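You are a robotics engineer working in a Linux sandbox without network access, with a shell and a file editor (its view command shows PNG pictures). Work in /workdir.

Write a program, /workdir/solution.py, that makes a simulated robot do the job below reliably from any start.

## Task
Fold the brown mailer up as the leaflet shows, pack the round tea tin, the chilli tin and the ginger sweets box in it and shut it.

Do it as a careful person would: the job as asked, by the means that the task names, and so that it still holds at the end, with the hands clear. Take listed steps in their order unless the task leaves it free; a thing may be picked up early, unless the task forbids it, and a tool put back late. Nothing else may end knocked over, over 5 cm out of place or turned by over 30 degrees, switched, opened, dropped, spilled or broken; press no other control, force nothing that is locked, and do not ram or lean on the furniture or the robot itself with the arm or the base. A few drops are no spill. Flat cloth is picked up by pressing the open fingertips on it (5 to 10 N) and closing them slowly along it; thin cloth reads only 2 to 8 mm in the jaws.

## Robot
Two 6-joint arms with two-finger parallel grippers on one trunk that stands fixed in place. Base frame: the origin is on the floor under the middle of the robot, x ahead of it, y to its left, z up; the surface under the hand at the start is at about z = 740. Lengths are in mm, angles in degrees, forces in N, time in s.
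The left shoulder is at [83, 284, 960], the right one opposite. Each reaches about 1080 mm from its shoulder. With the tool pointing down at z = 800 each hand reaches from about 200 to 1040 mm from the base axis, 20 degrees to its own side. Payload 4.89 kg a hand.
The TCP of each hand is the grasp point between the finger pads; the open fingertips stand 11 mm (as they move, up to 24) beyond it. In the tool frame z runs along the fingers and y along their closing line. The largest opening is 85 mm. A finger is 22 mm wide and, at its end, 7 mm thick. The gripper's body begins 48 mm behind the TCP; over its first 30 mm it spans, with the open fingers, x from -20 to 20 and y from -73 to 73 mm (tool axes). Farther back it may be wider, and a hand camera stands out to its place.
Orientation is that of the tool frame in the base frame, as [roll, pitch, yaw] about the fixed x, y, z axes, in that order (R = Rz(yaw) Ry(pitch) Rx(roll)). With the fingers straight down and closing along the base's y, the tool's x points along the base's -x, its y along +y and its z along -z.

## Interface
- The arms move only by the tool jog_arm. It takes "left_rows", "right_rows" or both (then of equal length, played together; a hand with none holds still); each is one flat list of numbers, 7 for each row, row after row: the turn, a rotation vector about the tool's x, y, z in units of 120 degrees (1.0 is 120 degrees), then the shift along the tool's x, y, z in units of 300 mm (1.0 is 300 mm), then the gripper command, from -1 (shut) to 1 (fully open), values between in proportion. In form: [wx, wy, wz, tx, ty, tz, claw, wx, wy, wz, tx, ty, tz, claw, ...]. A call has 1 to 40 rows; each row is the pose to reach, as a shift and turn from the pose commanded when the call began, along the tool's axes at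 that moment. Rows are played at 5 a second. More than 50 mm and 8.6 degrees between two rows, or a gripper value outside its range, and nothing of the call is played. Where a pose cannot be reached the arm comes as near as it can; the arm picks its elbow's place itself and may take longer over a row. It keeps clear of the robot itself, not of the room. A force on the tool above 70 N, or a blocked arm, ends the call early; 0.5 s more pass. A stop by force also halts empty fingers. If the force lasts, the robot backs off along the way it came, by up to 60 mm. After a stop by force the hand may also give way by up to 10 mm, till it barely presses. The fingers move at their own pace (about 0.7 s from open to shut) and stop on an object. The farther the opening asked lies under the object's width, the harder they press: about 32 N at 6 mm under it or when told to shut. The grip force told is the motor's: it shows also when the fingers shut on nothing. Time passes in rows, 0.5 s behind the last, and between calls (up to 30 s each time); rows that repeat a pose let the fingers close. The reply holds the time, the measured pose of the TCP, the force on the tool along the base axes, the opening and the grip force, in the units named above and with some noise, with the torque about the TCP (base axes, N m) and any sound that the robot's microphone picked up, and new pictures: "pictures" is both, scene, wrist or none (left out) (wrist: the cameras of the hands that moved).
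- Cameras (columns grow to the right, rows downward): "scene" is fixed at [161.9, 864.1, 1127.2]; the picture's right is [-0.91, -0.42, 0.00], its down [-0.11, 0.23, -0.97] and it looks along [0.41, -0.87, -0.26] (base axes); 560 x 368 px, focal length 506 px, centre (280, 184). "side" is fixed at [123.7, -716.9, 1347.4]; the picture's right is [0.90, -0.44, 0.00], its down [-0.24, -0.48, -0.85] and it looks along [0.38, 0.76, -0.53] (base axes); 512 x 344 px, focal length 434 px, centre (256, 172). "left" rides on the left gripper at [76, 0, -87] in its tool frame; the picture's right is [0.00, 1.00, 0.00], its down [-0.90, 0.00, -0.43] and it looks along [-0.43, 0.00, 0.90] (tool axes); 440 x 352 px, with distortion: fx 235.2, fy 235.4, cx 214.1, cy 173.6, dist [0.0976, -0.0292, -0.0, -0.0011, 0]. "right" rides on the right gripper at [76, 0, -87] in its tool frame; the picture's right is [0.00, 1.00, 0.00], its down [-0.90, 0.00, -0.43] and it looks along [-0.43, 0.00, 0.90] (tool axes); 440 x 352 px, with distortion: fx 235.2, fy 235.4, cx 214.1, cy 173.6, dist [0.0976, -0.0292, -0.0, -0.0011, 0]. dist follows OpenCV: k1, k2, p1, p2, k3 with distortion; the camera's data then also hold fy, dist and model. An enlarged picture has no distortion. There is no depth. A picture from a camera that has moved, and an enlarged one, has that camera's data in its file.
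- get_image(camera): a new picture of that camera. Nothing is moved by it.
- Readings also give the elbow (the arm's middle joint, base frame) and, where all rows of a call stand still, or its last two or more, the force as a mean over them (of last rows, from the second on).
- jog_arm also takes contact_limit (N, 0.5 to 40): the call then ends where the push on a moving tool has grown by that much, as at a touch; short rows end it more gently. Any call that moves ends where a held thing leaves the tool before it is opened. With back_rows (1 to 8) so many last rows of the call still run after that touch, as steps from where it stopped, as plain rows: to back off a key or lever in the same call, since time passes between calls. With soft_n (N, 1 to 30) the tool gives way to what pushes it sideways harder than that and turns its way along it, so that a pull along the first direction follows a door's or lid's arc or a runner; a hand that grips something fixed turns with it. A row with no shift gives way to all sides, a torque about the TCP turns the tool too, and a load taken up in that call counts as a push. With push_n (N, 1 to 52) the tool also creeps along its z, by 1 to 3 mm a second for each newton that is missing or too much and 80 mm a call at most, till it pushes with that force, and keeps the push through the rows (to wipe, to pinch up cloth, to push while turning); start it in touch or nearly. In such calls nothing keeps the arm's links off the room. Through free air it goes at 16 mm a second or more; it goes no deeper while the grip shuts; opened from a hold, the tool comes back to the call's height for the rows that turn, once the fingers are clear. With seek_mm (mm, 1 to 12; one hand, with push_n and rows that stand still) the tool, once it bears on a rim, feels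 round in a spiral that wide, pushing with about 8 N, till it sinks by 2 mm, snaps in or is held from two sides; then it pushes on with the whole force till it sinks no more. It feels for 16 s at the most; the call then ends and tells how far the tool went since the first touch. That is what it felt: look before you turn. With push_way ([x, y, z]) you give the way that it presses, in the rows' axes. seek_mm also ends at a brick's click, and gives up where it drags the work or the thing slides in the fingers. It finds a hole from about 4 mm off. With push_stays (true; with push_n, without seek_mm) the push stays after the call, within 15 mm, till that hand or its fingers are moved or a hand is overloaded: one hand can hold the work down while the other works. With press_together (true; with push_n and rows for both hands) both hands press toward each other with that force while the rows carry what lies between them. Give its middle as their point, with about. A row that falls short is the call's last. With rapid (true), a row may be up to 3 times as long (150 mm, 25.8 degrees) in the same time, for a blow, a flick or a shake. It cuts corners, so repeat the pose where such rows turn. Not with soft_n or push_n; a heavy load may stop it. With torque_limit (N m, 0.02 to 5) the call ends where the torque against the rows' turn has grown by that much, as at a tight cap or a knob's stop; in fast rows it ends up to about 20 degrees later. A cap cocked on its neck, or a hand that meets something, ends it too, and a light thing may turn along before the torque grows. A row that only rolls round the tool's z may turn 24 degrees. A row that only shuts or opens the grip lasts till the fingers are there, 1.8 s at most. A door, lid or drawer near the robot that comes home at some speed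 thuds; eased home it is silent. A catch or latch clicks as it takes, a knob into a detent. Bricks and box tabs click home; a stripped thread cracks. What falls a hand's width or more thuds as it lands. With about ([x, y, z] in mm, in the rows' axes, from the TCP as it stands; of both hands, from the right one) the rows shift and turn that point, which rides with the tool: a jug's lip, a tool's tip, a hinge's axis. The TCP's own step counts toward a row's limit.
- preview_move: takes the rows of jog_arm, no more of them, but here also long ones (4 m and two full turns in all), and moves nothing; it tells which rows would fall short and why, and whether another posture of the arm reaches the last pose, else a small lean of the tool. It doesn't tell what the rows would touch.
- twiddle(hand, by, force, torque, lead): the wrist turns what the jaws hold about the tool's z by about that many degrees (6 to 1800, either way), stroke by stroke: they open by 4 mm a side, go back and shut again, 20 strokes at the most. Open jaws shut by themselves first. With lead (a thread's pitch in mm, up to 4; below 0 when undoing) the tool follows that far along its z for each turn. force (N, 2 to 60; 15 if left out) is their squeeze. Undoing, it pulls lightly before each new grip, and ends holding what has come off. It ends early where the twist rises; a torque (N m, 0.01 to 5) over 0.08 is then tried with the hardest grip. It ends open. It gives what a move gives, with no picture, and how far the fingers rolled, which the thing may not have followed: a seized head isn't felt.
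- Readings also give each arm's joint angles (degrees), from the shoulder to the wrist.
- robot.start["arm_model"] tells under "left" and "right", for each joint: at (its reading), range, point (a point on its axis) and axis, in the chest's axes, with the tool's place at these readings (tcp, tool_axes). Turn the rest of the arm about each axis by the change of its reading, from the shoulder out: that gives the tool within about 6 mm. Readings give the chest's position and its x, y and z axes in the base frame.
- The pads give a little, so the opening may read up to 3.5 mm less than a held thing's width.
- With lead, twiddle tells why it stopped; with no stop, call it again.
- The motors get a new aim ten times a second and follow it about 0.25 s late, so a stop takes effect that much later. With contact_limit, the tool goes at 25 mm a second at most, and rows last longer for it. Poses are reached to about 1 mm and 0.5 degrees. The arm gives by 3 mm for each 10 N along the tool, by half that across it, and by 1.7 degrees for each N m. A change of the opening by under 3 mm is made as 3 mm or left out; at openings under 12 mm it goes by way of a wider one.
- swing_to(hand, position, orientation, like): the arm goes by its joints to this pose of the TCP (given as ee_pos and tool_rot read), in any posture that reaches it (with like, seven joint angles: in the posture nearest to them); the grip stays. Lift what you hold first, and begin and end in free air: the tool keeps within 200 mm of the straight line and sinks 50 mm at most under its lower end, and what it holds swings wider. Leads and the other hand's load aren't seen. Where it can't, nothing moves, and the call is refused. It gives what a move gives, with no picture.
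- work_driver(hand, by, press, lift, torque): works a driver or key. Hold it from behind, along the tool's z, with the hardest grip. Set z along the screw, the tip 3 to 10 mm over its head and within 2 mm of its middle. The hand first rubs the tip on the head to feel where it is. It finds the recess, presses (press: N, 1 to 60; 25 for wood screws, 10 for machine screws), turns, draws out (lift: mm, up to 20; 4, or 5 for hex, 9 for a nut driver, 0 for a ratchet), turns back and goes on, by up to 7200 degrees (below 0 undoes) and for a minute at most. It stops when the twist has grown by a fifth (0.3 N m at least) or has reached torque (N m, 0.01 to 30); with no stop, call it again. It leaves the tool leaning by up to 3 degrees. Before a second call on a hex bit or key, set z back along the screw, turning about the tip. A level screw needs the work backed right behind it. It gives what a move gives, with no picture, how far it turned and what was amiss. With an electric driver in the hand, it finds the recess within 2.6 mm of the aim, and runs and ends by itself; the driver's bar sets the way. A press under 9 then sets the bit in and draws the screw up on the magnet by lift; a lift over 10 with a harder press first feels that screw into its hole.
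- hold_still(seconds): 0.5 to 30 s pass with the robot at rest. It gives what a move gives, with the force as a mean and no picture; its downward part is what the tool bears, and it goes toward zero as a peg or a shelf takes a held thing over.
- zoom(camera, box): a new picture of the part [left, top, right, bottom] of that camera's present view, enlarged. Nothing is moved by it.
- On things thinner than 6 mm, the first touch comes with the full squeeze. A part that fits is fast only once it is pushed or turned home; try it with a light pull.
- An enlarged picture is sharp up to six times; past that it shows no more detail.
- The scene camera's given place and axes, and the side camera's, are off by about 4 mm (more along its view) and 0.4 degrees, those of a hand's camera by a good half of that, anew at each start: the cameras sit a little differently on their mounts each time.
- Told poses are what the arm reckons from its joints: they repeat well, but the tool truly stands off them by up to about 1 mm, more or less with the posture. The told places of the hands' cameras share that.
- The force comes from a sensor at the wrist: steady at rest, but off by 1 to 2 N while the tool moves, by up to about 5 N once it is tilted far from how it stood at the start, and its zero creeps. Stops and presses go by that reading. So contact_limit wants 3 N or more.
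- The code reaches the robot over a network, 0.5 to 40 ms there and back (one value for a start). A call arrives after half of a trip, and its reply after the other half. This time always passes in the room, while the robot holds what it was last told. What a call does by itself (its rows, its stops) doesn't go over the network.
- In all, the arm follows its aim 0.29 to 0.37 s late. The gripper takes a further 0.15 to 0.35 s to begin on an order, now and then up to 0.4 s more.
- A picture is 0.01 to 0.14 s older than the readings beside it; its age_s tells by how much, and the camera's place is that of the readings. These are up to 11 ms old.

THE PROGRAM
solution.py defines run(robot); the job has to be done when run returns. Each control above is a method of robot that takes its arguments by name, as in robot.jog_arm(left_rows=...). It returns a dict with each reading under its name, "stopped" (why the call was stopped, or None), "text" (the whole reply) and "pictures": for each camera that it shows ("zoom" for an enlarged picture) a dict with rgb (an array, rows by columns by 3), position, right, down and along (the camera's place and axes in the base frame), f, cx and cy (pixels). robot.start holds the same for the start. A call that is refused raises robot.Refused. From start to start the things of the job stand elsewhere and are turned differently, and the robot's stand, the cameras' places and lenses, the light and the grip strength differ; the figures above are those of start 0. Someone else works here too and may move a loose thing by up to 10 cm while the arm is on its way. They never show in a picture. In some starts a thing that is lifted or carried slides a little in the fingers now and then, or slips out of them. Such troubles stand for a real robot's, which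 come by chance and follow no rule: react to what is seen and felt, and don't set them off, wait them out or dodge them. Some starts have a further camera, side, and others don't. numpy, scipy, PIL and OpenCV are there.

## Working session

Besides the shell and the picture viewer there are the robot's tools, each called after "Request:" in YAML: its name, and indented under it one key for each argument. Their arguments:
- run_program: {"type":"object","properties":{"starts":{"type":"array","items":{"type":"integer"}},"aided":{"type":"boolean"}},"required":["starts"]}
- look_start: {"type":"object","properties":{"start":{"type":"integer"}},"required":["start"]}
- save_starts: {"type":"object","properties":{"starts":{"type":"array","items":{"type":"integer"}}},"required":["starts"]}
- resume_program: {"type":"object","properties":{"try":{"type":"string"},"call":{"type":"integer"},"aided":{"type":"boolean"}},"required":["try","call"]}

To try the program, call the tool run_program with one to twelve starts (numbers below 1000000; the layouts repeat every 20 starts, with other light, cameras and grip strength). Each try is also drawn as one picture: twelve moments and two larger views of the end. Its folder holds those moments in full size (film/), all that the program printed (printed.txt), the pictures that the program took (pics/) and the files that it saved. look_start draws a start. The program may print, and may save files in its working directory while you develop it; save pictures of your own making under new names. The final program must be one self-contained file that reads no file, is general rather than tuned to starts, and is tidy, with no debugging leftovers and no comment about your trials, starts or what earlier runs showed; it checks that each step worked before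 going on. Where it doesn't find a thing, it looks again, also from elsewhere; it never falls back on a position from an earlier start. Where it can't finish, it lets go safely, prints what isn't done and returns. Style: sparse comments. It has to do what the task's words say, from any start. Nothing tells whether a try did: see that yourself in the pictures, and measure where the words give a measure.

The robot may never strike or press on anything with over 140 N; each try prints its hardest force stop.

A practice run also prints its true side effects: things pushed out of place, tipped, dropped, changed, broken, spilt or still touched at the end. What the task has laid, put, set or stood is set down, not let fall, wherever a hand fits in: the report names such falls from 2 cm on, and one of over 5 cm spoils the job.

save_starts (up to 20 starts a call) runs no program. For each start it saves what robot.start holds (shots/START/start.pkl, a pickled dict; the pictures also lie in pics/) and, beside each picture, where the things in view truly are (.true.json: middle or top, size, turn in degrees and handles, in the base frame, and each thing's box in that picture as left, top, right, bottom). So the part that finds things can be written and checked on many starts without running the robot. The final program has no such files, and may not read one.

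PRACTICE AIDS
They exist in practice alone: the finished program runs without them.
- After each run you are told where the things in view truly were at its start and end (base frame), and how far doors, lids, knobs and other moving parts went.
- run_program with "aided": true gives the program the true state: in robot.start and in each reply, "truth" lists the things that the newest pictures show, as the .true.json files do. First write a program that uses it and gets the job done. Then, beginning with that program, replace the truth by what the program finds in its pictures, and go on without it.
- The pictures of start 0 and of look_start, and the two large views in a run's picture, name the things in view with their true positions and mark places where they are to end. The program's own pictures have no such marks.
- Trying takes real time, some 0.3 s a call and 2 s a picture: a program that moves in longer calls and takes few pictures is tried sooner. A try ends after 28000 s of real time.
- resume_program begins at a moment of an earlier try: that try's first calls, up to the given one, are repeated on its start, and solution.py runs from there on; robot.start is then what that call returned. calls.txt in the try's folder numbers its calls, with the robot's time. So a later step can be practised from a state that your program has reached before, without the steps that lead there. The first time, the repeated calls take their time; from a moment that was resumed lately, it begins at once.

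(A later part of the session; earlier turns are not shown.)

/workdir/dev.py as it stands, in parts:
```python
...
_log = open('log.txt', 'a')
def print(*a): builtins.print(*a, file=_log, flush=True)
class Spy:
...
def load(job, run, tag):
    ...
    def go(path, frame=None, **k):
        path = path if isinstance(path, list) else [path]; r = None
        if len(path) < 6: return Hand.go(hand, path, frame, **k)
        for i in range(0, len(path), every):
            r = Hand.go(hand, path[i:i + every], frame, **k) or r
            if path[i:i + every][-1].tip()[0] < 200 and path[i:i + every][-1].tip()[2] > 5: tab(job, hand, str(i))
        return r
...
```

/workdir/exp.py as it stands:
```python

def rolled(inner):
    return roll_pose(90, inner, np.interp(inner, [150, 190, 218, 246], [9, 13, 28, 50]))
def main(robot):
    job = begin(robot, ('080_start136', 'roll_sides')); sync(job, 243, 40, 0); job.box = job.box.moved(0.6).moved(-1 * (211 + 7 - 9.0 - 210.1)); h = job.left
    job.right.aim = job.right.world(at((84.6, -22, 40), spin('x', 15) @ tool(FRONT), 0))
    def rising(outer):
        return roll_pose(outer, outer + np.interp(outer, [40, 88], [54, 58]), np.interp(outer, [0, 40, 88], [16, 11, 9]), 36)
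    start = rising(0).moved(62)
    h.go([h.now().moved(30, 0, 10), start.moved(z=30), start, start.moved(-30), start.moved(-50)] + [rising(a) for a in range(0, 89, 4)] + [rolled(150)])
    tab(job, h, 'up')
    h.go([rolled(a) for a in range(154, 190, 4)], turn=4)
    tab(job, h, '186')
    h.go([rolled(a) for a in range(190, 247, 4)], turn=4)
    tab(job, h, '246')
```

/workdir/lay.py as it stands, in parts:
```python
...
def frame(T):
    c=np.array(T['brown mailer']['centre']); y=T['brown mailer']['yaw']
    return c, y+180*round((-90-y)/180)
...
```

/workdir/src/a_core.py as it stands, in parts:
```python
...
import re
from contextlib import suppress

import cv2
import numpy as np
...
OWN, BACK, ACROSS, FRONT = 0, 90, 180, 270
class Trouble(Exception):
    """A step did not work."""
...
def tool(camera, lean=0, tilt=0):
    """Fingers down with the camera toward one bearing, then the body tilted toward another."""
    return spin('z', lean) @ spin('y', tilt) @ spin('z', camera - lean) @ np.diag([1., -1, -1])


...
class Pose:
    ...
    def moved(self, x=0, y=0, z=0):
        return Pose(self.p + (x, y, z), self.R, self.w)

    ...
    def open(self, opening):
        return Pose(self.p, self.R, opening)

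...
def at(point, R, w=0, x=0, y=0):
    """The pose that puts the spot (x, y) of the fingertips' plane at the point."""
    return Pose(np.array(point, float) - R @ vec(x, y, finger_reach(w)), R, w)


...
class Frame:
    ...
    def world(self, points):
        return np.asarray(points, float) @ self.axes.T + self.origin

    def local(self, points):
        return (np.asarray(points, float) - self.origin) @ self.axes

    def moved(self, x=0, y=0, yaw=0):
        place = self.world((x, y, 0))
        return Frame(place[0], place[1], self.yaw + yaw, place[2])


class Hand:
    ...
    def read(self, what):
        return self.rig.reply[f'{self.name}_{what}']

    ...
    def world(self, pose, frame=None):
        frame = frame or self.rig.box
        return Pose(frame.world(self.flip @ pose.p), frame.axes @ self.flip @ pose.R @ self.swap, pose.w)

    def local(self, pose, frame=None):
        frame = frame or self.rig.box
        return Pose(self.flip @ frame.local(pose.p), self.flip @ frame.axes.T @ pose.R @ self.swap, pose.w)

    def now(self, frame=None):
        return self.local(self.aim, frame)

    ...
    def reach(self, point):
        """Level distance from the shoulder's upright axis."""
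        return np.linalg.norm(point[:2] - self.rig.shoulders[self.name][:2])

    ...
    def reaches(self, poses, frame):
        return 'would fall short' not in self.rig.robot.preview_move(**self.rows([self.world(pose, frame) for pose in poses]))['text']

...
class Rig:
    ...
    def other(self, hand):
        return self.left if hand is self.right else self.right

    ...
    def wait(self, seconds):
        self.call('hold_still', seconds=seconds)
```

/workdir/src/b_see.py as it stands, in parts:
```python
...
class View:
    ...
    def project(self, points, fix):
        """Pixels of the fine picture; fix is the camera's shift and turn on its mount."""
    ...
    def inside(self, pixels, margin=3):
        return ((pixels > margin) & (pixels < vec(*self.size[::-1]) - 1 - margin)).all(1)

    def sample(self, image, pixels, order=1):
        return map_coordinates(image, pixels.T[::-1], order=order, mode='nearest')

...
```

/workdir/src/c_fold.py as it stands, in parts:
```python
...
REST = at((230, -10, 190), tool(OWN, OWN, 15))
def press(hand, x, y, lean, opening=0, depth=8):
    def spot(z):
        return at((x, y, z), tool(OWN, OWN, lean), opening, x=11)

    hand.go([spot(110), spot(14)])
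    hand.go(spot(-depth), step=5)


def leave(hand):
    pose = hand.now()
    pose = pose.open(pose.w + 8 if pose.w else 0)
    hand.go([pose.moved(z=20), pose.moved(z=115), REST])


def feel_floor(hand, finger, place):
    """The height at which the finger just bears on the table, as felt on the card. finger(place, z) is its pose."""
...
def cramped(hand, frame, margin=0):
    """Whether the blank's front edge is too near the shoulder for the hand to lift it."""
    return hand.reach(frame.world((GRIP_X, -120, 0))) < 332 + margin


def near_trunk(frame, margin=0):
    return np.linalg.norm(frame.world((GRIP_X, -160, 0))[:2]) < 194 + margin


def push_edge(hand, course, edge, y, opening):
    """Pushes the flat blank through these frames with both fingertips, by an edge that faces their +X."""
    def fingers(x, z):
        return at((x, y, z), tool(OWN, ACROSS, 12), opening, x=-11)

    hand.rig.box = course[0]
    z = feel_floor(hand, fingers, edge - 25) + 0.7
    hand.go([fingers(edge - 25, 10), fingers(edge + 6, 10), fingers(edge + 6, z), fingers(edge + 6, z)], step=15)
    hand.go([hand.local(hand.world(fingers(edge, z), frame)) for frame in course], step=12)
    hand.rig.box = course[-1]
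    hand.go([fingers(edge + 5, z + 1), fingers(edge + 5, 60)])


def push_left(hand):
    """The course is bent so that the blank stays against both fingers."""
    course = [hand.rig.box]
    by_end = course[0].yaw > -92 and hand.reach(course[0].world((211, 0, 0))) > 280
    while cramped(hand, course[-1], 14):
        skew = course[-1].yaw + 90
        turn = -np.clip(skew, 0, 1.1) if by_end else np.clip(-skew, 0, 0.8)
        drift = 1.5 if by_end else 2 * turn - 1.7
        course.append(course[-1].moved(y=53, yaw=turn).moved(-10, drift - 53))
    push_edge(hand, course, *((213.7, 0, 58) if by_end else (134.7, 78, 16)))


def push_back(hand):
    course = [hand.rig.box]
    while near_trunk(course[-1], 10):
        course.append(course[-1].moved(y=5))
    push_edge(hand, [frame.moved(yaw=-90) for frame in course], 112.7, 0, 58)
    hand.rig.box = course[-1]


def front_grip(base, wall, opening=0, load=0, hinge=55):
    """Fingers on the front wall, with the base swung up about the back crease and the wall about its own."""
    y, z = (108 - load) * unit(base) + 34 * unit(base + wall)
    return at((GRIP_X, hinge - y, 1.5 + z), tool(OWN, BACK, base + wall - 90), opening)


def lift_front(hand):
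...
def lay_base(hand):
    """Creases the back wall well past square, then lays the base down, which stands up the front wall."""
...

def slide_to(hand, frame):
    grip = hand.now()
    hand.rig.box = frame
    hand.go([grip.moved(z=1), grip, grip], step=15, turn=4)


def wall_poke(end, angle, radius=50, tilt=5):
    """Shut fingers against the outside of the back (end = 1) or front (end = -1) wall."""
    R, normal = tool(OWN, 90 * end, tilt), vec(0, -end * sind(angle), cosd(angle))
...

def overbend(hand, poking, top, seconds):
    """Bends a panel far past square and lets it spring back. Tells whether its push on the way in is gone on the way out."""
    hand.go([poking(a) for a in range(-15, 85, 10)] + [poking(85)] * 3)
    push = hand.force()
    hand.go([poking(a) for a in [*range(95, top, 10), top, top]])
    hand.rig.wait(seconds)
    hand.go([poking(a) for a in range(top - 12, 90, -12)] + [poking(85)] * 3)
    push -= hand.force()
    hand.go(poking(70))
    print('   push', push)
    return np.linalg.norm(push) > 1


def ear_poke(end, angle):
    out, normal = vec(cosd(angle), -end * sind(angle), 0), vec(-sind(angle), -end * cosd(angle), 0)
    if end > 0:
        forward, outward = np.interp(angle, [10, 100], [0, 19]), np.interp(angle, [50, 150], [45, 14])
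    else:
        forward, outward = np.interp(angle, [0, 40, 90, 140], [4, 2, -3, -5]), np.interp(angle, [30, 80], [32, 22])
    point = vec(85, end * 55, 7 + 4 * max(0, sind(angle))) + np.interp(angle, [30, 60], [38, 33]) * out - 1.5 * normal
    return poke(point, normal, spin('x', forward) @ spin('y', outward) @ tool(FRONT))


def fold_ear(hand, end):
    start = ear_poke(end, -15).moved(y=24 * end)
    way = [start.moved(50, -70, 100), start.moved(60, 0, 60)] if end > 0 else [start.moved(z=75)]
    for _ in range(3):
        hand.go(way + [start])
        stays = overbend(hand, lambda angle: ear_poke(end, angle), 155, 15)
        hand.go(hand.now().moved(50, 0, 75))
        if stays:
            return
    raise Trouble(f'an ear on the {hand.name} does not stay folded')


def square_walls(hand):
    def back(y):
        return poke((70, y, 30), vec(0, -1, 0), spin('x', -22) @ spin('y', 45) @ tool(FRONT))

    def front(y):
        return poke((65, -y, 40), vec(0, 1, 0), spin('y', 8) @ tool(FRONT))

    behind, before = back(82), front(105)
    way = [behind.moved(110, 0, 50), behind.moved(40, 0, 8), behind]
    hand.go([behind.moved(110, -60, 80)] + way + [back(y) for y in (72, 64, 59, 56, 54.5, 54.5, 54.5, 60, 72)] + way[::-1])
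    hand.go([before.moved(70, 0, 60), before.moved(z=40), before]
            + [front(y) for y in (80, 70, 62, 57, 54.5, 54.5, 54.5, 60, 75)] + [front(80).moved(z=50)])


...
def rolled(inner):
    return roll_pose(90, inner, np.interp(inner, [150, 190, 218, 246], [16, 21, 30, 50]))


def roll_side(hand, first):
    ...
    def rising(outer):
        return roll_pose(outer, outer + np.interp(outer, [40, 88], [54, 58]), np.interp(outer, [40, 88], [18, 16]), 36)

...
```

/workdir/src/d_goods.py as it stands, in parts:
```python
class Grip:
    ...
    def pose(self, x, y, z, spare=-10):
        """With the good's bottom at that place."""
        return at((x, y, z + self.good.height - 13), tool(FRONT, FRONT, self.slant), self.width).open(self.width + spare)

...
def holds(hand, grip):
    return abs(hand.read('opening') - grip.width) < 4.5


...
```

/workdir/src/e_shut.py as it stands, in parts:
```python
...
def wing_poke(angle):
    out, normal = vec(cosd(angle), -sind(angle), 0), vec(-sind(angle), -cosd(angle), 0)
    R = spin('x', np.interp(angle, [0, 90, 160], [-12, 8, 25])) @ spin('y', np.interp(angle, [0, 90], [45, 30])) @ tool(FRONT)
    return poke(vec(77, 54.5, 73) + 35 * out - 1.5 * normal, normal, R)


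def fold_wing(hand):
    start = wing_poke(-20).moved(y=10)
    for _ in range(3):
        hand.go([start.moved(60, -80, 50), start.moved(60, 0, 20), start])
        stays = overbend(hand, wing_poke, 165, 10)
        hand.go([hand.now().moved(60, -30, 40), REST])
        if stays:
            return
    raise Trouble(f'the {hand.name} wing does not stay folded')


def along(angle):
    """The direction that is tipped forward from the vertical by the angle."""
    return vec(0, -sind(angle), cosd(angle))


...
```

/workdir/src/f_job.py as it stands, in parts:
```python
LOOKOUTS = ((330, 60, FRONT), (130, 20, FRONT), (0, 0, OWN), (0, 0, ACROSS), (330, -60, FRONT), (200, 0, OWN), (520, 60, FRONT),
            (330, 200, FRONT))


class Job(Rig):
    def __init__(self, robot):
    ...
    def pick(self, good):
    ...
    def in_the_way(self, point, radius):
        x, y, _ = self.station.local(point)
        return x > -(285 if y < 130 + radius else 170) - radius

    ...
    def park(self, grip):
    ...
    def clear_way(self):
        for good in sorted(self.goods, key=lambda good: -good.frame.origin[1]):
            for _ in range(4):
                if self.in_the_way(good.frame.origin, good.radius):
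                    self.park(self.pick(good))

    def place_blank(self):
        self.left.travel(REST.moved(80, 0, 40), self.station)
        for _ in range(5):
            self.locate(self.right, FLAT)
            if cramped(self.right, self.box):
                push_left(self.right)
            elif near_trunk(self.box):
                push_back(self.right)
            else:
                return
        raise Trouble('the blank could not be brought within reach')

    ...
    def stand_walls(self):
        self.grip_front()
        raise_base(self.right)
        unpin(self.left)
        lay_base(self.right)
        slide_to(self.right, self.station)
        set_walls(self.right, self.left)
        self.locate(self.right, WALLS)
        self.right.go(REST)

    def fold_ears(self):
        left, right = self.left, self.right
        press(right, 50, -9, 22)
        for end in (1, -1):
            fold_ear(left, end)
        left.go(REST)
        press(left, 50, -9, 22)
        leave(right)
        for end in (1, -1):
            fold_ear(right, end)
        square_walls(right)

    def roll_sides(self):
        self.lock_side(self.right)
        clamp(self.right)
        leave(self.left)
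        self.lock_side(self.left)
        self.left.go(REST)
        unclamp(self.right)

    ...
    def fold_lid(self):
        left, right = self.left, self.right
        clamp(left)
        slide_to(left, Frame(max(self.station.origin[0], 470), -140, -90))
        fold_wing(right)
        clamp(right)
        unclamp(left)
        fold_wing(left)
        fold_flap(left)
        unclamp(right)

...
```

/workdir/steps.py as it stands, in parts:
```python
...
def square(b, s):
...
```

```bash
cd /workdir; python3 - <<'EOF'
import re
p='src/c_fold.py'; s=open(p).read()
s=s.replace("np.interp(inner, [150, 190, 218, 246], [16, 21, 30, 50])","np.interp(inner, [150, 190, 218, 246], [9, 13, 28, 50])")
s=s.replace("np.interp(outer, [40, 88], [18, 16]), 36)","np.interp(outer, [0, 40, 88], [16, 11, 9]), 36)")
s=s.replace('''def rolled(inner):
''','''def rolled(inner):
    """The finger starts close to the creases, so that the upper one gives first."""
''')
old=s[s.index("def push_edge"):s.index("def front_grip")]
new='''def push_edge(hand, course, edge, y, opening):
    """Pushes the flat blank through these frames by an edge that faces their +X, unless that is out of reach."""
    def fingers(x, z):
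        return at((x, y, z), tool(OWN, ACROSS, 12), opening, x=-11)

    def way(z):
        return [hand.local(hand.world(fingers(edge, z), frame), course[0]) for frame in course]

    if not hand.reaches([pose.moved(y=-5) for pose in [fingers(edge - 25, 100)] + way(0)], course[0]):
        return False
    hand.rig.box = course[0]
    z = feel_floor(hand, fingers, edge - 25) + 0.7
    hand.go([fingers(edge - 25, 10), fingers(edge + 6, 10), fingers(edge + 6, z), fingers(edge + 6, z)], step=15)
    hand.go(way(z), step=12)
    hand.rig.box = course[-1]
    hand.go([fingers(edge + 5, z + 1), fingers(edge + 5, 60)])
    return True


def push_left(hand, by_end):
    """By the blank's end or by its back ear. The course is bent so that it stays against both fingers."""
    course = [hand.rig.box]
    while cramped(hand, course[-1], 14):
        skew = course[-1].yaw + 90
        turn = -np.clip(skew, 0, 1.1) if by_end else np.clip(-skew, 0, 0.8)
        drift = 1.5 if by_end else 2 * turn - 1.7
        course.append(course[-1].moved(y=53, yaw=turn).moved(-10, drift - 53))
    return push_edge(hand, course, *((213.7, 0, 58) if by_end else (134.7, 78, 16)))


def push_back(hand):
    course = [hand.rig.box]
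    while near_trunk(course[-1], 10):
        course.append(course[-1].moved(y=5))
    if push_edge(hand, [frame.moved(yaw=-90) for frame in course], 112.7, 0, 58):
        hand.rig.box = course[-1]


'''
s=s.replace(old,new)
old=s[s.index("def overbend"):s.index("def ear_poke")]
new='''def overbend(hand, poking, top, seconds):
    """Holds a panel far past square, so that it springs back to about square."""
    hand.go([poking(a) for a in [*range(-15, top, 10), top, top]])
    hand.rig.wait(seconds)
    hand.go([poking(a) for a in [*range(top - 12, 80, -12), 70]])


'''
s=s.replace(old,new)
old=s[s.index("def fold_ear"):s.index("def square_walls")]
new='''def fold_ear(hand, end):
    start = ear_poke(end, -15).moved(y=24 * end)
    hand.go(([start.moved(50, -70, 100), start.moved(60, 0, 60)] if end > 0 else [start.moved(z=75)]) + [start])
    overbend(hand, lambda angle: ear_poke(end, angle), 155, 15)
    hand.go([hand.now().moved(50, 0, 75), REST])


'''
s=s.replace(old,new)
open(p,'w').write(s)

p='src/e_shut.py'; s=open(p).read()
old=s[s.index("def fold_wing"):s.index("def along")]
new='''def fold_wing(hand):
    start = wing_poke(-20).moved(y=10)
    hand.go([start.moved(60, -80, 50), start.moved(60, 0, 20), start])
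    overbend(hand, wing_poke, 165, 10)
    hand.go([hand.now().moved(60, -30, 40), REST])


'''
s=s.replace(old,new)
open(p,'w').write(s)

p='src/f_job.py'; s=open(p).read()
s=s.replace('''            if cramped(self.right, self.box):
                push_left(self.right)
''','''            if cramped(self.right, self.box):
                if not (self.box.yaw > -92 and push_left(self.right, by_end=True)):
                    push_left(self.right, by_end=False)
''')
s=s.replace('''                    self.park(self.pick(good))

''','''                    self.park(self.pick(good))
            if self.in_the_way(good.frame.origin, good.radius):
                raise Trouble(f'the {good.name} could not be moved aside')

''')
s=s.replace('''        lay_base(self.right)
        slide_to''','''        lay_base(self.right)
        slide_to''')
old=s[s.index("    def fold_ears"):s.index("    def roll_sides")]
new='''    def stands_out(self, hand, spots):
        """Whether card shows at these spots of an unfolded panel, seen against the table from the resting hand."""
        view = self.view(hand, REST)
        pixels = view.project(self.box.world(spots @ hand.flip), self.fixes[hand.name])
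        return view.sample(view.card, pixels, 0).mean() > 0.5

    def fold_in(self, hand, name, spots, fold):
        for _ in range(3):
            fold(hand)
            if not self.stands_out(hand, spots):
                return
        raise Trouble(f'the {hand.name} {name} does not stay folded')

    def fold_ears(self):
        for hand in (self.left, self.right):
            press(self.other(hand), 50, -9, 22)
            if hand is self.right:
                leave(hand)
            for end in (1, -1):
                self.fold_in(hand, 'ear', EAR_SPOTS * (1, end, 1), partial(fold_ear, end=end))
        square_walls(self.right)

'''
s=s.replace(old,new)
s=s.replace("        fold_wing(right)\n","        self.fold_in(right, 'wing', WING_SPOTS, fold_wing)\n").replace("        fold_wing(left)\n","        self.fold_in(left, 'wing', WING_SPOTS, fold_wing)\n")
s=s.replace('''            (330, 200, FRONT))
''','''            (330, 200, FRONT))
EAR_SPOTS = np.linspace((110, 61, 45), (128, 60, 36), 7)
WING_SPOTS = np.linspace((118, 58, 105), (118, 59, 135), 7)
''')
open(p,'w').write(s)

p='src/a_core.py'; s=open(p).read()
s=s.replace("from contextlib import suppress\n","from contextlib import suppress\nfrom functools import partial\n")
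open(p,'w').write(s)

p='src/c_fold.py'; s=open(p).read()
s=s.replace('''def slide_to(hand, frame):
    grip = hand.now()
    hand.rig.box = frame
    hand.go([grip.moved(z=1), grip, grip], step=15, turn=4)
''','''def slide_to(hand, frame):
    """Slides the mailer by the wall that the hand holds."""
    grip = hand.now()
    hand.rig.box = frame
    hand.go([grip.moved(z=1), grip, grip], step=15, turn=4)
    if hand.read('opening') < 1.5:
        raise Trouble('the mailer has slipped out of the fingers')
''')
open(p,'w').write(s)
EOF
grep -h "slide_to" runs/07[67]*/log.txt runs/080*/log.txt | grep "|" | awk '{print $NF}' | sort | uniq -c
cat >> dev.py <<'EOF'
_fold_in = Job.fold_in
def stands_out(s, hand, spots):
    view = s.view(hand, REST); px = view.project(s.box.world(spots @ hand.flip), s.fixes[hand.name])
    c, t = view.sample(view.card, px, 0).mean(), view.sample(view.table, px, 0).mean()
    print('   stands_out %s card %.2f table %.2f inside %d' % (hand.name[0], c, t, view.inside(px).all()))
    im = view.picture['rgb'].copy()
    for u, v in px / 2: cv2.circle(im, (int(u), int(v)), 1, (255, 0, 0), -1)
    os.makedirs('s', exist_ok=True); Image.fromarray(im).save('s/%03d_out.png' % s.robot.n)
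    return c > 0.5
BEFORE = True
def fold_in(s, hand, name, spots, fold):
    if BEFORE: print('   before', end=''); s.stands_out(hand, spots)
    return _fold_in(s, hand, name, spots, fold)
Job.stands_out, Job.fold_in = stands_out, fold_in
EOF
sed -i 's/^def print(\*a): builtins.print(\*a, file=_log, flush=True)/def print(*a, **k): builtins.print(*a, file=_log, flush=True, **k)/' dev.py
cat exp_main.py; cat exp_main.py > exp.py; echo "def main(robot): play(robot)" >> exp.py
```

```text
     15 w10
     21 w3
      4 w9
for n in ('push_edge', 'raise_base', 'lay_base', 'slide_to', 'set_walls', 'fold_ear', 'square_walls', 'pry_side', 'roll_side', 'click_side', 'seat_side', 'fold_wing', 'fold_flap', 'tuck_lid'): watch(n)
for n in ('press', 'grasp', 'carry', 'nudge', 'clamp', 'bear_on_wall'): watch(n, False)
```

Request:
run_program:
  starts: [135,136,138,139]
  aided: true

```text
start 135: the program ran to its end; ended at 137 s after 93 calls; force stops 0; side effects: none; picture: runs/086_start135/film.png
truly, at the start (base frame, mm): brown mailer middle [317.0, -225.0, 741.0], turned -82.0 degrees; round tea tin middle [337.0, 92.0, 751.0], turned -54.0 degrees; brown mailer inside top [321.0, -224.0, 743.0], turned -82.0 degrees; chilli tin middle [462.0, 132.0, 752.0], turned 132.0 degrees; ginger sweets box middle [520.0, 28.0, 750.0], turned -44.0 degrees; mailer leaflet middle [736.0, -210.0, 873.0], turned -80.0 degrees; brown mailer right lid wing middle [495.0, -299.0, 741.0], turned to 0.0 degrees (shut 90.0, open 0.0); brown mailer right back ear middle [414.0, -321.0, 741.0], turned to 0.0 degrees (shut 90.0, open 0.0); brown mailer tuck flap middle [558.0, -190.0, 741.0], turned to -0.0 degrees (shut 90.0, open 0.0); tea towel middle [444.0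, -679.0, 760.0], its own corners [[447.0, -674.0, 741.0], [365.0, -577.0, 744.0], [507.0, -637.0, 741.0], [431.0, -838.0, 741.0]], 27% lying open; brown mailer lid middle [480.0, -201.0, 741.0], turned to -0.0 degrees (shut 90.0, open 0.0); brown mailer right inner wall middle [343.0, -406.0, 741.0], turned to 0.0 degrees (shut 90.0, open 0.0); brown mailer right wall top middle [338.0, -374.0, 741.0], turned to 0.0 degrees (shut 90.0, open 0.0); brown mailer right outer wall middle [334.0, -342.0, 741.0], turned to -0.0 degrees (shut 90.0, open 0.0); brown mailer left lid wing middle [467.0, -104.0, 741.0], turned to 0.0 degrees (shut 90.0, open 0.0); brown mailer back wall middle [399.0, -213.0, 741.0], turned to -0.0 degrees (shut 90.0, open 0.0)
truly, at the end (base frame, mm): brown mailer middle [283.0, -87.0, 742.0], turned -83.0 degrees; round tea tin middle [360.0, 191.0, 751.0], turned -54.0 degrees; brown mailer inside top [287.0, -86.0, 743.0], turned -83.0 degrees; chilli tin middle [571.0, 109.0, 752.0], turned 86.0 degrees; ginger sweets box middle [670.0, 120.0, 750.0], turned 0.0 degrees; brown mailer back wall middle [366.0, -77.0, 742.0], turned to 0.0 degrees (shut 90.0, open 0.0); brown mailer left inner wall middle [260.0, 95.0, 742.0], turned to 0.0 degrees (shut 90.0, open 0.0); brown mailer left back ear middle [351.0, 31.0, 742.0], turned to 0.0 degrees (shut 90.0, open 0.0); brown mailer left lid wing middle [435.0, 31.0, 742.0], turned to 0.0 degrees (shut 90.0, open 0.0); brown mailer lid middle [447.0, -66.0, 742.0], turned to 0.0 degrees (shut 90.0, open 0.0); brown mailer left wall top middle [264.0, 63.0, 742.0], turned to 0.0 degrees (shut 90.0, open 0.0); brown mailer right back ear middle [378.0, -185.0, 742.0], turned to -0.0 degrees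 (shut 90.0, open 0.0); brown mailer left outer wall middle [268.0, 30.0, 742.0], turned to 0.0 degrees (shut 90.0, open 0.0); brown mailer right lid wing middle [460.0, -164.0, 742.0], turned to 0.0 degrees (shut 90.0, open 0.0); brown mailer right outer wall middle [297.0, -204.0, 742.0], turned to -0.0 degrees (shut 90.0, open 0.0); brown mailer front wall middle [200.0, -97.0, 742.0], turned to -0.1 degrees (shut 90.0, open 0.0)
truly, parts that move: brown mailer right lid wing turns from 90 (shut) to 0 (open) degrees: 0 at the start, 0 to 0 on the way, 0 at the end; brown mailer right back ear turns from 90 (shut) to 0 (open) degrees: 0 at the start, 0 to 0 on the way, -0 at the end; brown mailer tuck flap turns from 90 (shut) to 0 (open) degrees: -0 at the start, -0 to -0 on the way, 0 at the end; brown mailer lid turns from 90 (shut) to 0 (open) degrees: -0 at the start, -0 to -0 on the way, 0 at the end; brown mailer right inner wall turns from 90 (shut) to 0 (open) degrees: 0 at the start, 0 to 0 on the way, 0 at the end; brown mailer right wall top turns from 90 (shut) to 0 (open) degrees: 0 at the start, 0 to 0 on the way, 0 at the end; brown mailer right outer wall turns from 90 (shut) to 0 (open) degrees: -0 at the start, -0 to -0 on the way, -0 at the end; brown mailer left lid wing turns from 90 (shut) to 0 (open) degrees: 0 at the start, 0 to 0 on the way, 0 at the end

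start 136: the program ran to its end; ended at 832 s after 325 calls; force stops 0; side effects: none; picture: runs/086_start136/film.png
truly, at the start (base frame, mm): brown mailer middle [359.0, -289.0, 741.0], turned -71.0 degrees; round tea tin middle [299.0, -29.0, 751.0], turned 169.0 degrees; brown mailer inside top [362.0, -288.0, 743.0], turned -71.0 degrees; chilli tin middle [398.0, 8.0, 752.0], turned -73.0 degrees; ginger sweets box middle [502.0, -30.0, 750.0], turned 119.0 degrees; brown mailer right inner wall middle [417.0, -463.0, 741.0], turned to 0.0 degrees (shut 90.0, open 0.0); brown mailer right wall top middle [407.0, -432.0, 741.0], turned to 0.0 degrees (shut 90.0, open 0.0); brown mailer right outer wall middle [396.0, -401.0, 741.0], turned to -0.0 degrees (shut 90.0, open 0.0); brown mailer right back ear middle [471.0, -366.0, 741.0], turned to 0.0 degrees (shut 90.0, open 0.0); brown mailer right front ear middle [315.0, -418.0, 741.0], turned to -0.0 degrees (shut 90.0, open 0.0); brown mailer left lid wing middle [485.0, -143.0, 741.0], turned to 0.0 degrees (shut 90.0, open 0.0); brown mailer right lid wing middle [547.0, -330.0, 741.0], turned to 0.0 degrees (shut 90.0, open 0.0); brown mailer tuck flap middle [590.0, -212.0, 741.0], turned to -0.0 degrees (shut 90.0, open 0.0); brown mailer left back ear middle [402.0, -160.0, 741.0], turned to 0.0 degrees (shut 90.0, open 0.0); tea towel middle [444.0, -729.0, 760.0], its own corners [[447.0, -724.0, 741.0], [365.0, -627.0, 744.0], [507.0, -687.0, 741.0], [431.0, -888.0, 741.0]], 27% lying open; mailer leaflet middle [750.0, -261.0, 873.0], turned -96.0 degrees
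truly, at the end (base frame, mm): brown mailer middle [472.0, -141.0, 741.0], turned -90.0 degrees; round tea tin middle [495.0, -181.0, 754.0], turned 172.0 degrees; brown mailer inside top [476.0, -141.0, 743.0], turned -90.0 degrees; chilli tin middle [449.0, -183.0, 755.0], turned -76.0 degrees; ginger sweets box middle [471.0, -118.0, 753.0], turned -180.0 degrees; brown mailer right wall top middle [472.0, -226.0, 801.0], turned to 89.6 degrees (shut 90.0, open 0.0); brown mailer left wall top middle [473.0, -56.0, 801.0], turned to 87.6 degrees (shut 90.0, open 0.0); brown mailer right outer wall middle [472.0, -229.0, 771.0], turned to 89.5 degrees (shut 90.0, open 0.0); brown mailer left outer wall middle [473.0, -52.0, 771.0], turned to 89.5 degrees (shut 90.0, open 0.0); brown mailer right lid wing middle [472.0, -217.0, 778.0], turned to 93.8 degrees (shut 90.0, open 0.0); brown mailer right front ear middle [441.0, -226.0, 770.0], turned to 89.5 degrees (shut 90.0, open 0.0); brown mailer right inner wall middle [472.0, -222.0, 772.0], turned to 89.7 degrees (shut 90.0, open 0.0); brown mailer left lid wing middle [473.0, -66.0, 779.0], turned to 95.2 degrees (shut 90.0, open 0.0); brown mailer left front ear middle [442.0, -56.0, 770.0], turned to 89.5 degrees (shut 90.0, open 0.0); brown mailer left inner wall middle [473.0, -60.0, 772.0], turned to 91.7 degrees (shut 90.0, open 0.0); brown mailer right back ear middle [502.0, -226.0, 769.0], turned to 89.5 degrees (shut 90.0, open 0.0)
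truly, parts that move: brown mailer right inner wall turns from 90 (shut) to 0 (open) degrees: 0 at the start, 0 to 110.3 on the way, 89.7 at the end; brown mailer right wall top turns from 90 (shut) to 0 (open) degrees: 0 at the start, 0 to 98.6 on the way, 89.6 at the end; brown mailer right outer wall turns from 90 (shut) to 0 (open) degrees: -0 at the start, -0.1 to 90.4 on the way, 89.5 at the end; brown mailer right back ear turns from 90 (shut) to 0 (open) degrees: 0 at the start, -8.2 to 149.9 on the way, 89.5 at the end; brown mailer right front ear turns from 90 (shut) to 0 (open) degrees: -0 at the start, -22.1 to 154.8 on the way, 89.5 at the end; brown mailer left lid wing turns from 90 (shut) to 0 (open) degrees: 0 at the start, 0 to 159.8 on the way, 95.2 at the end; brown mailer right lid wing turns from 90 (shut) to 0 (open) degrees: 0 at the start, 0 to 158.6 on the way, 93.8 at the end; brown mailer tuck flap turns from 90 (shut) to 0 (open) degrees: -0 at the start, -0.3 to 110.9 on the way, 90 at the end

start 138: the program ran to its end; ended at 784 s after 306 calls; force stops 0; side effects: none; picture: runs/086_start138/film.png
truly, at the start (base frame, mm): brown mailer middle [460.0, -147.0, 741.0], turned -88.0 degrees; round tea tin middle [468.0, 153.0, 751.0], turned 128.0 degrees; brown mailer inside top [464.0, -147.0, 743.0], turned -88.0 degrees; chilli tin middle [572.0, 208.0, 752.0], turned 128.0 degrees; ginger sweets box middle [619.0, 106.0, 750.0], turned -68.0 degrees; brown mailer right lid wing middle [629.0, -240.0, 741.0], turned to 0.0 degrees (shut 90.0, open 0.0); brown mailer lid middle [625.0, -141.0, 741.0], turned to -0.0 degrees (shut 90.0, open 0.0); brown mailer right back ear middle [546.0, -253.0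, 741.0], turned to 0.0 degrees (shut 90.0, open 0.0); mailer leaflet middle [864.0, -226.0, 873.0], turned -85.0 degrees; brown mailer back wall middle [543.0, -144.0, 741.0], turned to -0.0 degrees (shut 90.0, open 0.0); brown mailer tuck flap middle [703.0, -138.0, 741.0], turned to -0.0 degrees (shut 90.0, open 0.0); brown mailer right outer wall middle [464.0, -265.0, 741.0], turned to -0.0 degrees (shut 90.0, open 0.0); brown mailer right wall top middle [465.0, -298.0, 741.0], turned to 0.0 degrees (shut 90.0, open 0.0); brown mailer left lid wing middle [622.0, -43.0, 741.0], turned to 0.0 degrees (shut 90.0, open 0.0); brown mailer right inner wall middle [467.0, -330.0, 741.0], turned to 0.0 degrees (shut 90.0, open 0.0); brown mailer left back ear middle [538.0, -36.0, 741.0], turned to 0.0 degrees (shut 90.0, open 0.0)
truly, at the end (base frame, mm): brown mailer middle [482.0, -139.0, 741.0], turned -90.0 degrees; round tea tin middle [504.0, -180.0, 754.0], turned 131.0 degrees; brown mailer inside top [486.0, -139.0, 743.0], turned -90.0 degrees; chilli tin middle [458.0, -181.0, 755.0], turned 130.0 degrees; ginger sweets box middle [481.0, -117.0, 753.0], turned 0.0 degrees; brown mailer left wall top middle [483.0, -54.0, 801.0], turned to 85.0 degrees (shut 90.0, open 0.0); brown mailer right wall top middle [482.0, -224.0, 801.0], turned to 88.4 degrees (shut 90.0, open 0.0); brown mailer left outer wall middle [483.0, -51.0, 771.0], turned to 89.5 degrees (shut 90.0, open 0.0); brown mailer right outer wall middle [482.0, -228.0, 771.0], turned to 89.5 degrees (shut 90.0, open 0.0); brown mailer left lid wing middle [483.0, -64.0, 779.0], turned to 94.5 degrees (shut 90.0, open 0.0); brown mailer left front ear middle [452.0, -54.0, 770.0], turned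 to 89.5 degrees (shut 90.0, open 0.0); brown mailer left inner wall middle [483.0, -58.0, 772.0], turned to 94.2 degrees (shut 90.0, open 0.0); brown mailer right lid wing middle [482.0, -215.0, 779.0], turned to 93.7 degrees (shut 90.0, open 0.0); brown mailer right front ear middle [451.0, -224.0, 770.0], turned to 89.5 degrees (shut 90.0, open 0.0); brown mailer right inner wall middle [482.0, -221.0, 772.0], turned to 90.9 degrees (shut 90.0, open 0.0); brown mailer left back ear middle [512.0, -54.0, 769.0], turned to 89.5 degrees (shut 90.0, open 0.0)
truly, parts that move: brown mailer right lid wing turns from 90 (shut) to 0 (open) degrees: 0 at the start, 0 to 158.2 on the way, 93.7 at the end; brown mailer lid turns from 90 (shut) to 0 (open) degrees: -0 at the start, -1.6 to 89.4 on the way, 89.4 at the end; brown mailer right back ear turns from 90 (shut) to 0 (open) degrees: 0 at the start, -9.6 to 149.9 on the way, 89.7 at the end; brown mailer back wall turns from 90 (shut) to 0 (open) degrees: -0 at the start, -0.1 to 145.7 on the way, 91 at the end; brown mailer tuck flap turns from 90 (shut) to 0 (open) degrees: -0 at the start, -0 to 108 on the way, 90.2 at the end; brown mailer right outer wall turns from 90 (shut) to 0 (open) degrees: -0 at the start, -0.2 to 90.4 on the way, 89.5 at the end; brown mailer right wall top turns from 90 (shut) to 0 (open) degrees: 0 at the start, 0 to 99 on the way, 88.4 at the end; brown mailer left lid wing turns from 90 (shut) to 0 (open) degrees: 0 at the start, 0 to 159.7 on the way, 94.5 at the end

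start 139: the program ran to its end; ended at 821 s after 324 calls; force stops 0; side effects: none; picture: runs/086_start139/film.png
truly, at the start (base frame, mm): brown mailer middle [339.0, -267.0, 741.0], turned -75.0 degrees; round tea tin middle [296.0, 37.0, 751.0], turned 139.0 degrees; brown mailer inside top [343.0, -266.0, 743.0], turned -75.0 degrees; chilli tin middle [455.0, 96.0, 752.0], turned 44.0 degrees; ginger sweets box middle [542.0, 67.0, 750.0], turned -52.0 degrees; brown mailer right inner wall middle [388.0, -443.0, 741.0], turned to 0.0 degrees (shut 90.0, open 0.0); brown mailer right back ear middle [447.0, -349.0, 741.0], turned to 0.0 degrees (shut 90.0, open 0.0); brown mailer right wall top middle [379.0, -412.0, 741.0], turned to 0.0 degrees (shut 90.0, open 0.0); brown mailer right lid wing middle [525.0, -317.0, 741.0], turned to 0.0 degrees (shut 90.0, open 0.0); brown mailer right outer wall middle [371.0, -380.0, 741.0], turned to -0.0 degrees (shut 90.0, open 0.0); mailer leaflet middle [736.0, -298.0, 873.0], turned -103.0 degrees; brown mailer left lid wing middle [473.0, -127.0, 741.0], turned to 0.0 degrees (shut 90.0, open 0.0); tea towel middle [444.0, -679.0, 760.0], its own corners [[447.0, -674.0, 741.0], [365.0, -577.0, 744.0], [507.0, -637.0, 741.0], [431.0, -838.0, 741.0]], 27% lying open; brown mailer right front ear middle [289.0, -393.0, 741.0], turned to -0.0 degrees (shut 90.0, open 0.0); brown mailer back wall middle [420.0, -244.0, 741.0], turned to -0.0 degrees (shut 90.0, open 0.0); brown mailer left back ear middle [389.0, -140.0, 741.0], turned to 0.0 degrees (shut 90.0, open 0.0)
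truly, at the end (base frame, mm): brown mailer middle [472.0, -139.0, 741.0], turned -90.0 degrees; round tea tin middle [494.0, -179.0, 754.0], turned 136.0 degrees; brown mailer inside top [476.0, -139.0, 743.0], turned -90.0 degrees; chilli tin middle [446.0, -180.0, 755.0], turned 45.0 degrees; ginger sweets box middle [469.0, -116.0, 753.0], turned 0.0 degrees; brown mailer left wall top middle [472.0, -54.0, 801.0], turned to 86.7 degrees (shut 90.0, open 0.0); brown mailer right wall top middle [472.0, -224.0, 801.0], turned to 86.3 degrees (shut 90.0, open 0.0); brown mailer left outer wall middle [472.0, -51.0, 771.0], turned to 89.5 degrees (shut 90.0, open 0.0); brown mailer right outer wall middle [472.0, -228.0, 771.0], turned to 89.5 degrees (shut 90.0, open 0.0); brown mailer left lid wing middle [473.0, -63.0, 778.0], turned to 93.2 degrees (shut 90.0, open 0.0); brown mailer left front ear middle [442.0, -54.0, 770.0], turned to 89.5 degrees (shut 90.0, open 0.0); brown mailer left inner wall middle [472.0, -58.0, 772.0], turned to 92.6 degrees (shut 90.0, open 0.0); brown mailer right lid wing middle [472.0, -215.0, 778.0], turned to 94.3 degrees (shut 90.0, open 0.0); brown mailer right front ear middle [441.0, -224.0, 770.0], turned to 89.7 degrees (shut 90.0, open 0.0); brown mailer right inner wall middle [472.0, -221.0, 772.0], turned to 93.0 degrees (shut 90.0, open 0.0); brown mailer left back ear middle [502.0, -54.0, 769.0], turned to 89.5 degrees (shut 90.0, open 0.0)
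truly, parts that move: brown mailer right inner wall turns from 90 (shut) to 0 (open) degrees: 0 at the start, -0.1 to 108.6 on the way, 93 at the end; brown mailer right back ear turns from 90 (shut) to 0 (open) degrees: 0 at the start, -6.6 to 148.6 on the way, 90 at the end; brown mailer right wall top turns from 90 (shut) to 0 (open) degrees: 0 at the start, 0 to 98.3 on the way, 86.3 at the end; brown mailer right lid wing turns from 90 (shut) to 0 (open) degrees: 0 at the start, 0 to 158.4 on the way, 94.3 at the end; brown mailer right outer wall turns from 90 (shut) to 0 (open) degrees: -0 at the start, -0.1 to 90.4 on the way, 89.5 at the end; brown mailer left lid wing turns from 90 (shut) to 0 (open) degrees: 0 at the start, 0 to 157.4 on the way, 93.2 at the end; brown mailer right front ear turns from 90 (shut) to 0 (open) degrees: -0 at the start, -24.6 to 158.2 on the way, 89.7 at the end; brown mailer back wall turns from 90 (shut) to 0 (open) degrees: -0 at the start, -0.1 to 144 on the way, 91.1 at the end
```

```bash
cd /workdir; ./S 4; for d in $(ls -d runs/* | tail -4); do echo $d; grep -E "stands_out|pry_side[lr]>|roll_side[lr]>|click" $d/log.txt | cut -c1-120; done
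```

```text
== 086_start135: 59 lines, last step -- stand_walls n=60 t=102
[25] grasp l -> False | l [330.9 195.9 94.6] F[0.0 -0.2 -0.5] w63
[64] push_edge r -> False | r [-0.4 75.3 279.3] F[0.6 -0.7 0.4] w85
[78] push_edge r -> False | r [0.1 65.4 279.6] F[0.5 -0.8 -0.1] w85
[82] push_edge r -> False | r [0.9 74.9 279.5] F[0.5 -1.0 -0.1] w85
[86] push_edge r -> False | r [-0.4 75.3 279.6] F[0.7 -0.9 -0.1] w85
[90] push_edge r -> False | r [-0.4 75.3 279.7] F[0.7 -0.7 0.1] w85
    raise Trouble('the blank could not be brought within reach')
Trouble: the blank could not be brought within reach
== 086_start136: 131 lines, last step -- end n=325 t=832
== 086_start138: 121 lines, last step -- end n=306 t=784
== 086_start139: 129 lines, last step -- end n=324 t=821
runs/086_start135
runs/086_start136
   before   stands_out l card 1.00 table 0.00 inside 1
   stands_out l card 0.00 table 1.00 inside 1
   before   stands_out l card 1.00 table 0.00 inside 1
   stands_out l card 0.00 table 1.00 inside 1
   before   stands_out r card 1.00 table 0.00 inside 1
   stands_out r card 0.00 table 1.00 inside 1
   before   stands_out r card 1.00 table 0.00 inside 1
   stands_out r card 0.00 table 1.00 inside 1
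   <176 pry_sider> Rinner 5, Rtop 26
   <181 roll_sider> Rinner 55, Router 90, Rtop 99
  [183] ['heard: click, click']
[185] click_side r | r [84.5 -4.1 74.8] F[0.2 -0.2 -0.4] w30
   <186 click_sider> Rfront ear 90, Rinner 96, Rtop 84
   <213 pry_sidel> box[-0.7 2.7 -0.2 0.0], Linner 6, Ltop 27
   <217 roll_sidel> box[1.3 3.6 -0.2 0.0], Linner 56, Louter 90, Ltop 99
  [220] ['heard: click, click']
[221] click_side l | l [84.3 -3.7 75.6] F[-0.0 0.1 0.0] w30
   <222 click_sidel> Linner 98, Ltop 81
   before   stands_out r card 1.00 table 0.00 inside 1
   stands_out r card 0.00 table 1.00 inside 1
   before   stands_out l card 1.00 table 0.00 inside 1
   stands_out l card 0.00 table 1.00 inside 1
runs/086_start138
   before   stands_out l card 1.00 table 0.00 inside 1
   stands_out l card 0.00 table 1.00 inside 1
   before   stands_out l card 1.00 table 0.00 inside 1
   stands_out l card 0.00 table 1.00 inside 1
   before   stands_out r card 1.00 table 0.00 inside 1
   stands_out r card 0.00 table 1.00 inside 1
   before   stands_out r card 1.00 table 0.00 inside 1
   stands_out r card 0.00 table 1.00 inside 1
   <154 pry_sider> Rinner 5, Rtop 26
   <157 roll_sider> Rinner 56, Router 90, Rtop 99
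  [160] ['heard: click, click']
[161] click_side r | r [85.4 -3.8 74.9] F[-1.1 1.0 0.1] w30
   <162 click_sider> Rinner 96, Rtop 84
   <191 pry_sidel> box[-1.7 2.4 -0.3 0.0], Linner 5, Ltop 27
   <194 roll_sidel> Linner 53, Louter 90, Ltop 99
  [201] ['heard: click, click']
[202] click_side l | l [85.4 -4.7 76.3] F[-0.1 1.2 -0.7] w30
   <203 click_sidel> Linner 98, Ltop 81
   before   stands_out r card 1.00 table 0.00 inside 1
   stands_out r card 0.00 table 1.00 inside 1
   before   stands_out l card 1.00 table 0.00 inside 1
   stands_out l card 0.00 table 1.00 inside 1
runs/086_start139
   before   stands_out l card 1.00 table 0.00 inside 1
   stands_out l card 0.00 table 1.00 inside 1
   before   stands_out l card 1.00 table 0.00 inside 1
   stands_out l card 0.00 table 1.00 inside 1
   before   stands_out r card 1.00 table 0.00 inside 1
   stands_out r card 0.00 table 1.00 inside 1
   before   stands_out r card 1.00 table 0.00 inside 1
   stands_out r card 0.00 table 1.00 inside 1
   <178 pry_sider> box[-0.6 2.7 0.1 0.0], Rinner 4, Rtop 29
   <181 roll_sider> Rinner 56, Router 90, Rtop 98
  [184] ['heard: click, click']
[185] click_side r | r [85.5 -3.8 74.4] F[-0.3 1.7 -0.6] w30
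   <186 click_sider> Rfront ear 90, Rinner 98, Rtop 82
   <213 pry_sidel> Linner 11, Ltop 19
   <216 roll_sidel> Linner 56, Louter 90, Ltop 99
  [219] ['heard: click, click']
[220] click_side l | l [84.8 -4.6 74.7] F[-0.1 -0.2 1.0] w30
   <221 click_sidel> Linner 97, Ltop 83
   before   stands_out r card 1.00 table 0.00 inside 1
   stands_out r card 0.00 table 1.00 inside 1
   before   stands_out l card 1.00 table 0.00 inside 1
   stands_out l card 0.00 table 1.00 inside 1
```

```bash
cd /workdir; ./L 086_start135 | sed -n '/stand_walls/,$p' | cut -c1-160; cat kin.py | head -60; python3 - <<'EOF'
import glob, json
for s in range(20):
    f=glob.glob(f'/workdir/shots/{s}/pics/*scene.true.json')
    if not f: continue
    T=json.load(open(f[0])); T=T if isinstance(T,list) else T.get('truth',T)
    b=[t for t in T if t['name']=='brown mailer']
    print(s, b and (b[0]['centre'][:2], b[0]['yaw']))
EOF
```

```text
-- stand_walls n=60 t=102
   fit (316.5,-225.0,-81.9) share 0.92 
   locate moved [-0.3 0.0] -0.4 box[0.1 0.5 -0.1 0.0]
[64] push_edge r -> False | r [-0.4 75.3 279.3] F[0.6 -0.7 0.4] w85
   <65 push_edger> 
   feel [0.0 0.0 -1.0] 4.1
[74] push_edge r -> True | r [150.7 78.3 61.9] F[-0.2 -0.7 -0.5] w16
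   <75 push_edger> box[-1.4 10.0 -1.1 0.0]
   fit (282.7,-86.9,-83.1) share 0.92 
   locate moved [-1.5 9.8] -1.2 box[0.2 0.3 0.1 0.0]
[78] push_edge r -> False | r [0.1 65.4 279.6] F[0.5 -0.8 -0.1] w85
   <79 push_edger> 
   fit (282.6,-86.6,-83.1) share 0.93 
   locate moved [-0.3 -0.1] 0.0 box[0.4 0.3 0.1 0.0]
[82] push_edge r -> False | r [0.9 74.9 279.5] F[0.5 -1.0 -0.1] w85
   <83 push_edger> 
   fit (282.7,-86.8,-83.1) share 0.92 
   locate moved [0.2 0.1] -0.0 box[0.2 0.3 0.1 0.0]
[86] push_edge r -> False | r [-0.4 75.3 279.6] F[0.7 -0.9 -0.1] w85
   <87 push_edger> 
   fit (282.7,-86.8,-83.1) share 0.93 
   locate moved [-0.0 -0.0] -0.0 box[0.2 0.3 0.1 0.0]
[90] push_edge r -> False | r [-0.4 75.3 279.7] F[0.7 -0.7 0.1] w85
   <91 push_edger> 
  File "dev.py", line 80, in play
    keep(job, step.__name__); print('-- %s n=%d t=%.0f' % (step.__name__, job.robot.n, job.reply['time'])); step()
                                                                                                            ~~~~^^
  File "sol.py", line 1116, in stand_walls
    self.grip_front()
    ~~~~~~~~~~~~~~~^^
  File "sol.py", line 1104, in grip_front
    self.place_blank()
    ~~~~~~~~~~~~~~~~^^
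  File "sol.py", line 1099, in place_blank
    raise Trouble('the blank could not be brought within reach')
Trouble: the blank could not be brought within reach

[91] FAIL | l [247.9 131.8 230.5] F[-0.1 0.3 0.7] w0 | r [-0.4 75.3 279.7] F[0.7 -0.7 0.1] w85
   <92 fail> 
   <93 fail> 
import numpy as np, pickle
from scipy.spatial.transform import Rotation as Rot
IDX = [0, 1, 3, 4, 5, 6]
def rod(a, t):
    K = np.array([[0, -a[2], a[1]], [a[2], 0, -a[0]], [-a[1], a[0], 0]])
    return np.eye(3) + np.sin(t) * K + (1 - np.cos(t)) * K @ K
class Arm:
    def __init__(s, start, h):
        m = start['arm_model'][h]; c = np.array(start['chest position'])
        s.q0 = np.array(m['at'])[IDX]; s.rng = np.array(m['range'])[IDX]
        s.P = np.array(m['point'])[IDX] + c; s.A = np.array(m['axis'])[IDX]; s.A /= np.linalg.norm(s.A, axis=1)[:, None]
        s.tcp = np.array(m['tcp']) + c; s.R = np.array(m['tool_axes']).T; s.h = h
    def fk(s, q):
        R, t = np.eye(3), np.zeros(3); P, Ax = [], []
        for i in range(6):
            P.append(R @ s.P[i] + t); Ax.append(R @ s.A[i])
            Ri = rod(s.A[i], np.radians(q[i] - s.q0[i]))
            t = t + R @ (s.P[i] - Ri @ s.P[i]); R = R @ Ri
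        return R @ s.tcp + t, R @ s.R, np.array(P), np.array(Ax)
    def ik(s, p, R, q):
        q = np.array(q, float)
        for _ in range(40):
            p0, R0, P, Ax = s.fk(q)
            e = np.r_[p - p0, 300 * Rot.from_matrix(R @ R0.T).as_rotvec()]
            if np.abs(e).max() < 0.05: break
            J = np.vstack([np.cross(Ax, p0 - P).T, 300 * Ax.T])
            d = J.T @ np.linalg.solve(J @ J.T + 25 * np.eye(6), e)
            q += np.degrees(d) * min(1, 0.3 / np.abs(d).max())
        return q, np.abs(e).max()
    def caps(s, q):
        p, R, P, Ax = s.fk(q)
        u = lambda v: v / np.linalg.norm(v)
        n = u(P[1] - P[0]); up = np.array([0, 0, 1.]); el = P[2] + 131 * n; a = u(el - P[1]); f = u(P[3] - P[2]); z = R[:, 2]; c = P[5] - 100 * z; w = u(c - P[4])
        return dict(shoulder=(P[0] - 100 * up, P[0] + 20 * up, 60), sh2=(P[1] - 100 * n, P[1] + 20 * n, 60), upper=(P[1], P[1] + 400 * a, 50),
                    elbow=(P[2] + 20 * n, P[2] + 140 * n, 55), fore=(P[2] + 10 * f, P[2] + 390 * f, 38), w1=(P[3] - 20 * n, P[3] + 120 * n, 40),
                    w2=(P[4] - 10 * w, P[4] + 110 * w, 40), w2b=(c - 20 * z, c + 60 * z, 40), hand=(p - 142 * z, p - 60 * z, 40))
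def segdist(a, b, c, d):
    t = np.linspace(0, 1, 25)[:, None]; X = a + (b - a) * t; v = d - c
    k = np.clip((X - c) @ v / max(v @ v, 1e-9), 0, 1)[:, None]
    return np.linalg.norm(X - c - k * v, axis=1).min()
def capdist(A, B):
    return sorted((segdist(a[0], a[1], b[0], b[1]) - a[2] - b[2], i, j) for i, a in A.items() for j, b in B.items())
from functools import lru_cache
from scipy.spatial import cKDTree
def _box(lo, hi, st=6):
    g = [np.linspace(a, b, max(2, int(np.ceil((b - a) / st)) + 1)) for a, b in zip(lo, hi)]
    X = np.stack(np.meshgrid(*g, indexing='ij'), -1).reshape(-1, 3)
    return X[((X == lo) | (X == hi)).any(1)]
@lru_cache(200)
def cloud(w):
    r = 11 + np.sqrt(57.5**2 - (37 - (85 - w) / 2)**2) - 44; h = w / 2
    t = np.arctan2(44, 37) - np.arctan2(r + 33, 37 - (85 - w) / 2); t = -t
    D = (30.6 + 31.7 * np.cos(t - 0.119), -83.5 + 31.7 * np.sin(t - 0.119)); K = (h + 25.5, r - 51); F = (h + 7.7, r - 44.5)
    def link(a, b, hx, rad):
        a, b = np.array(a), np.array(b); o = []
        for k in np.linspace(0, 1, int(np.linalg.norm(b - a) / 6) + 2):
            c = a + (b - a) * k
            o += [(x, c[0] + rad * np.cos(p), c[1] + rad * np.sin(p)) for x in np.linspace(-hx, hx, 4) for p in np.arange(0, 6.28, 1.047)]
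        return np.array(o)
    f = np.vstack([_box((-11, h, r - 37.5), (11, h + 6.5, r), 4), _box((-7, h + 6.5, r - 42), (7, h + 13, r - 6.5)), link(K, D, 14, 6), link(K, F, 14, 6), link((13.2, -77.5), F, 19.5, 6), link((30.6, -83.5), D, 12, 6)])Traceback (most recent call last):
  File "<stdin>", line 6, in <module>
TypeError: string indices must be integers, not 'str'
```

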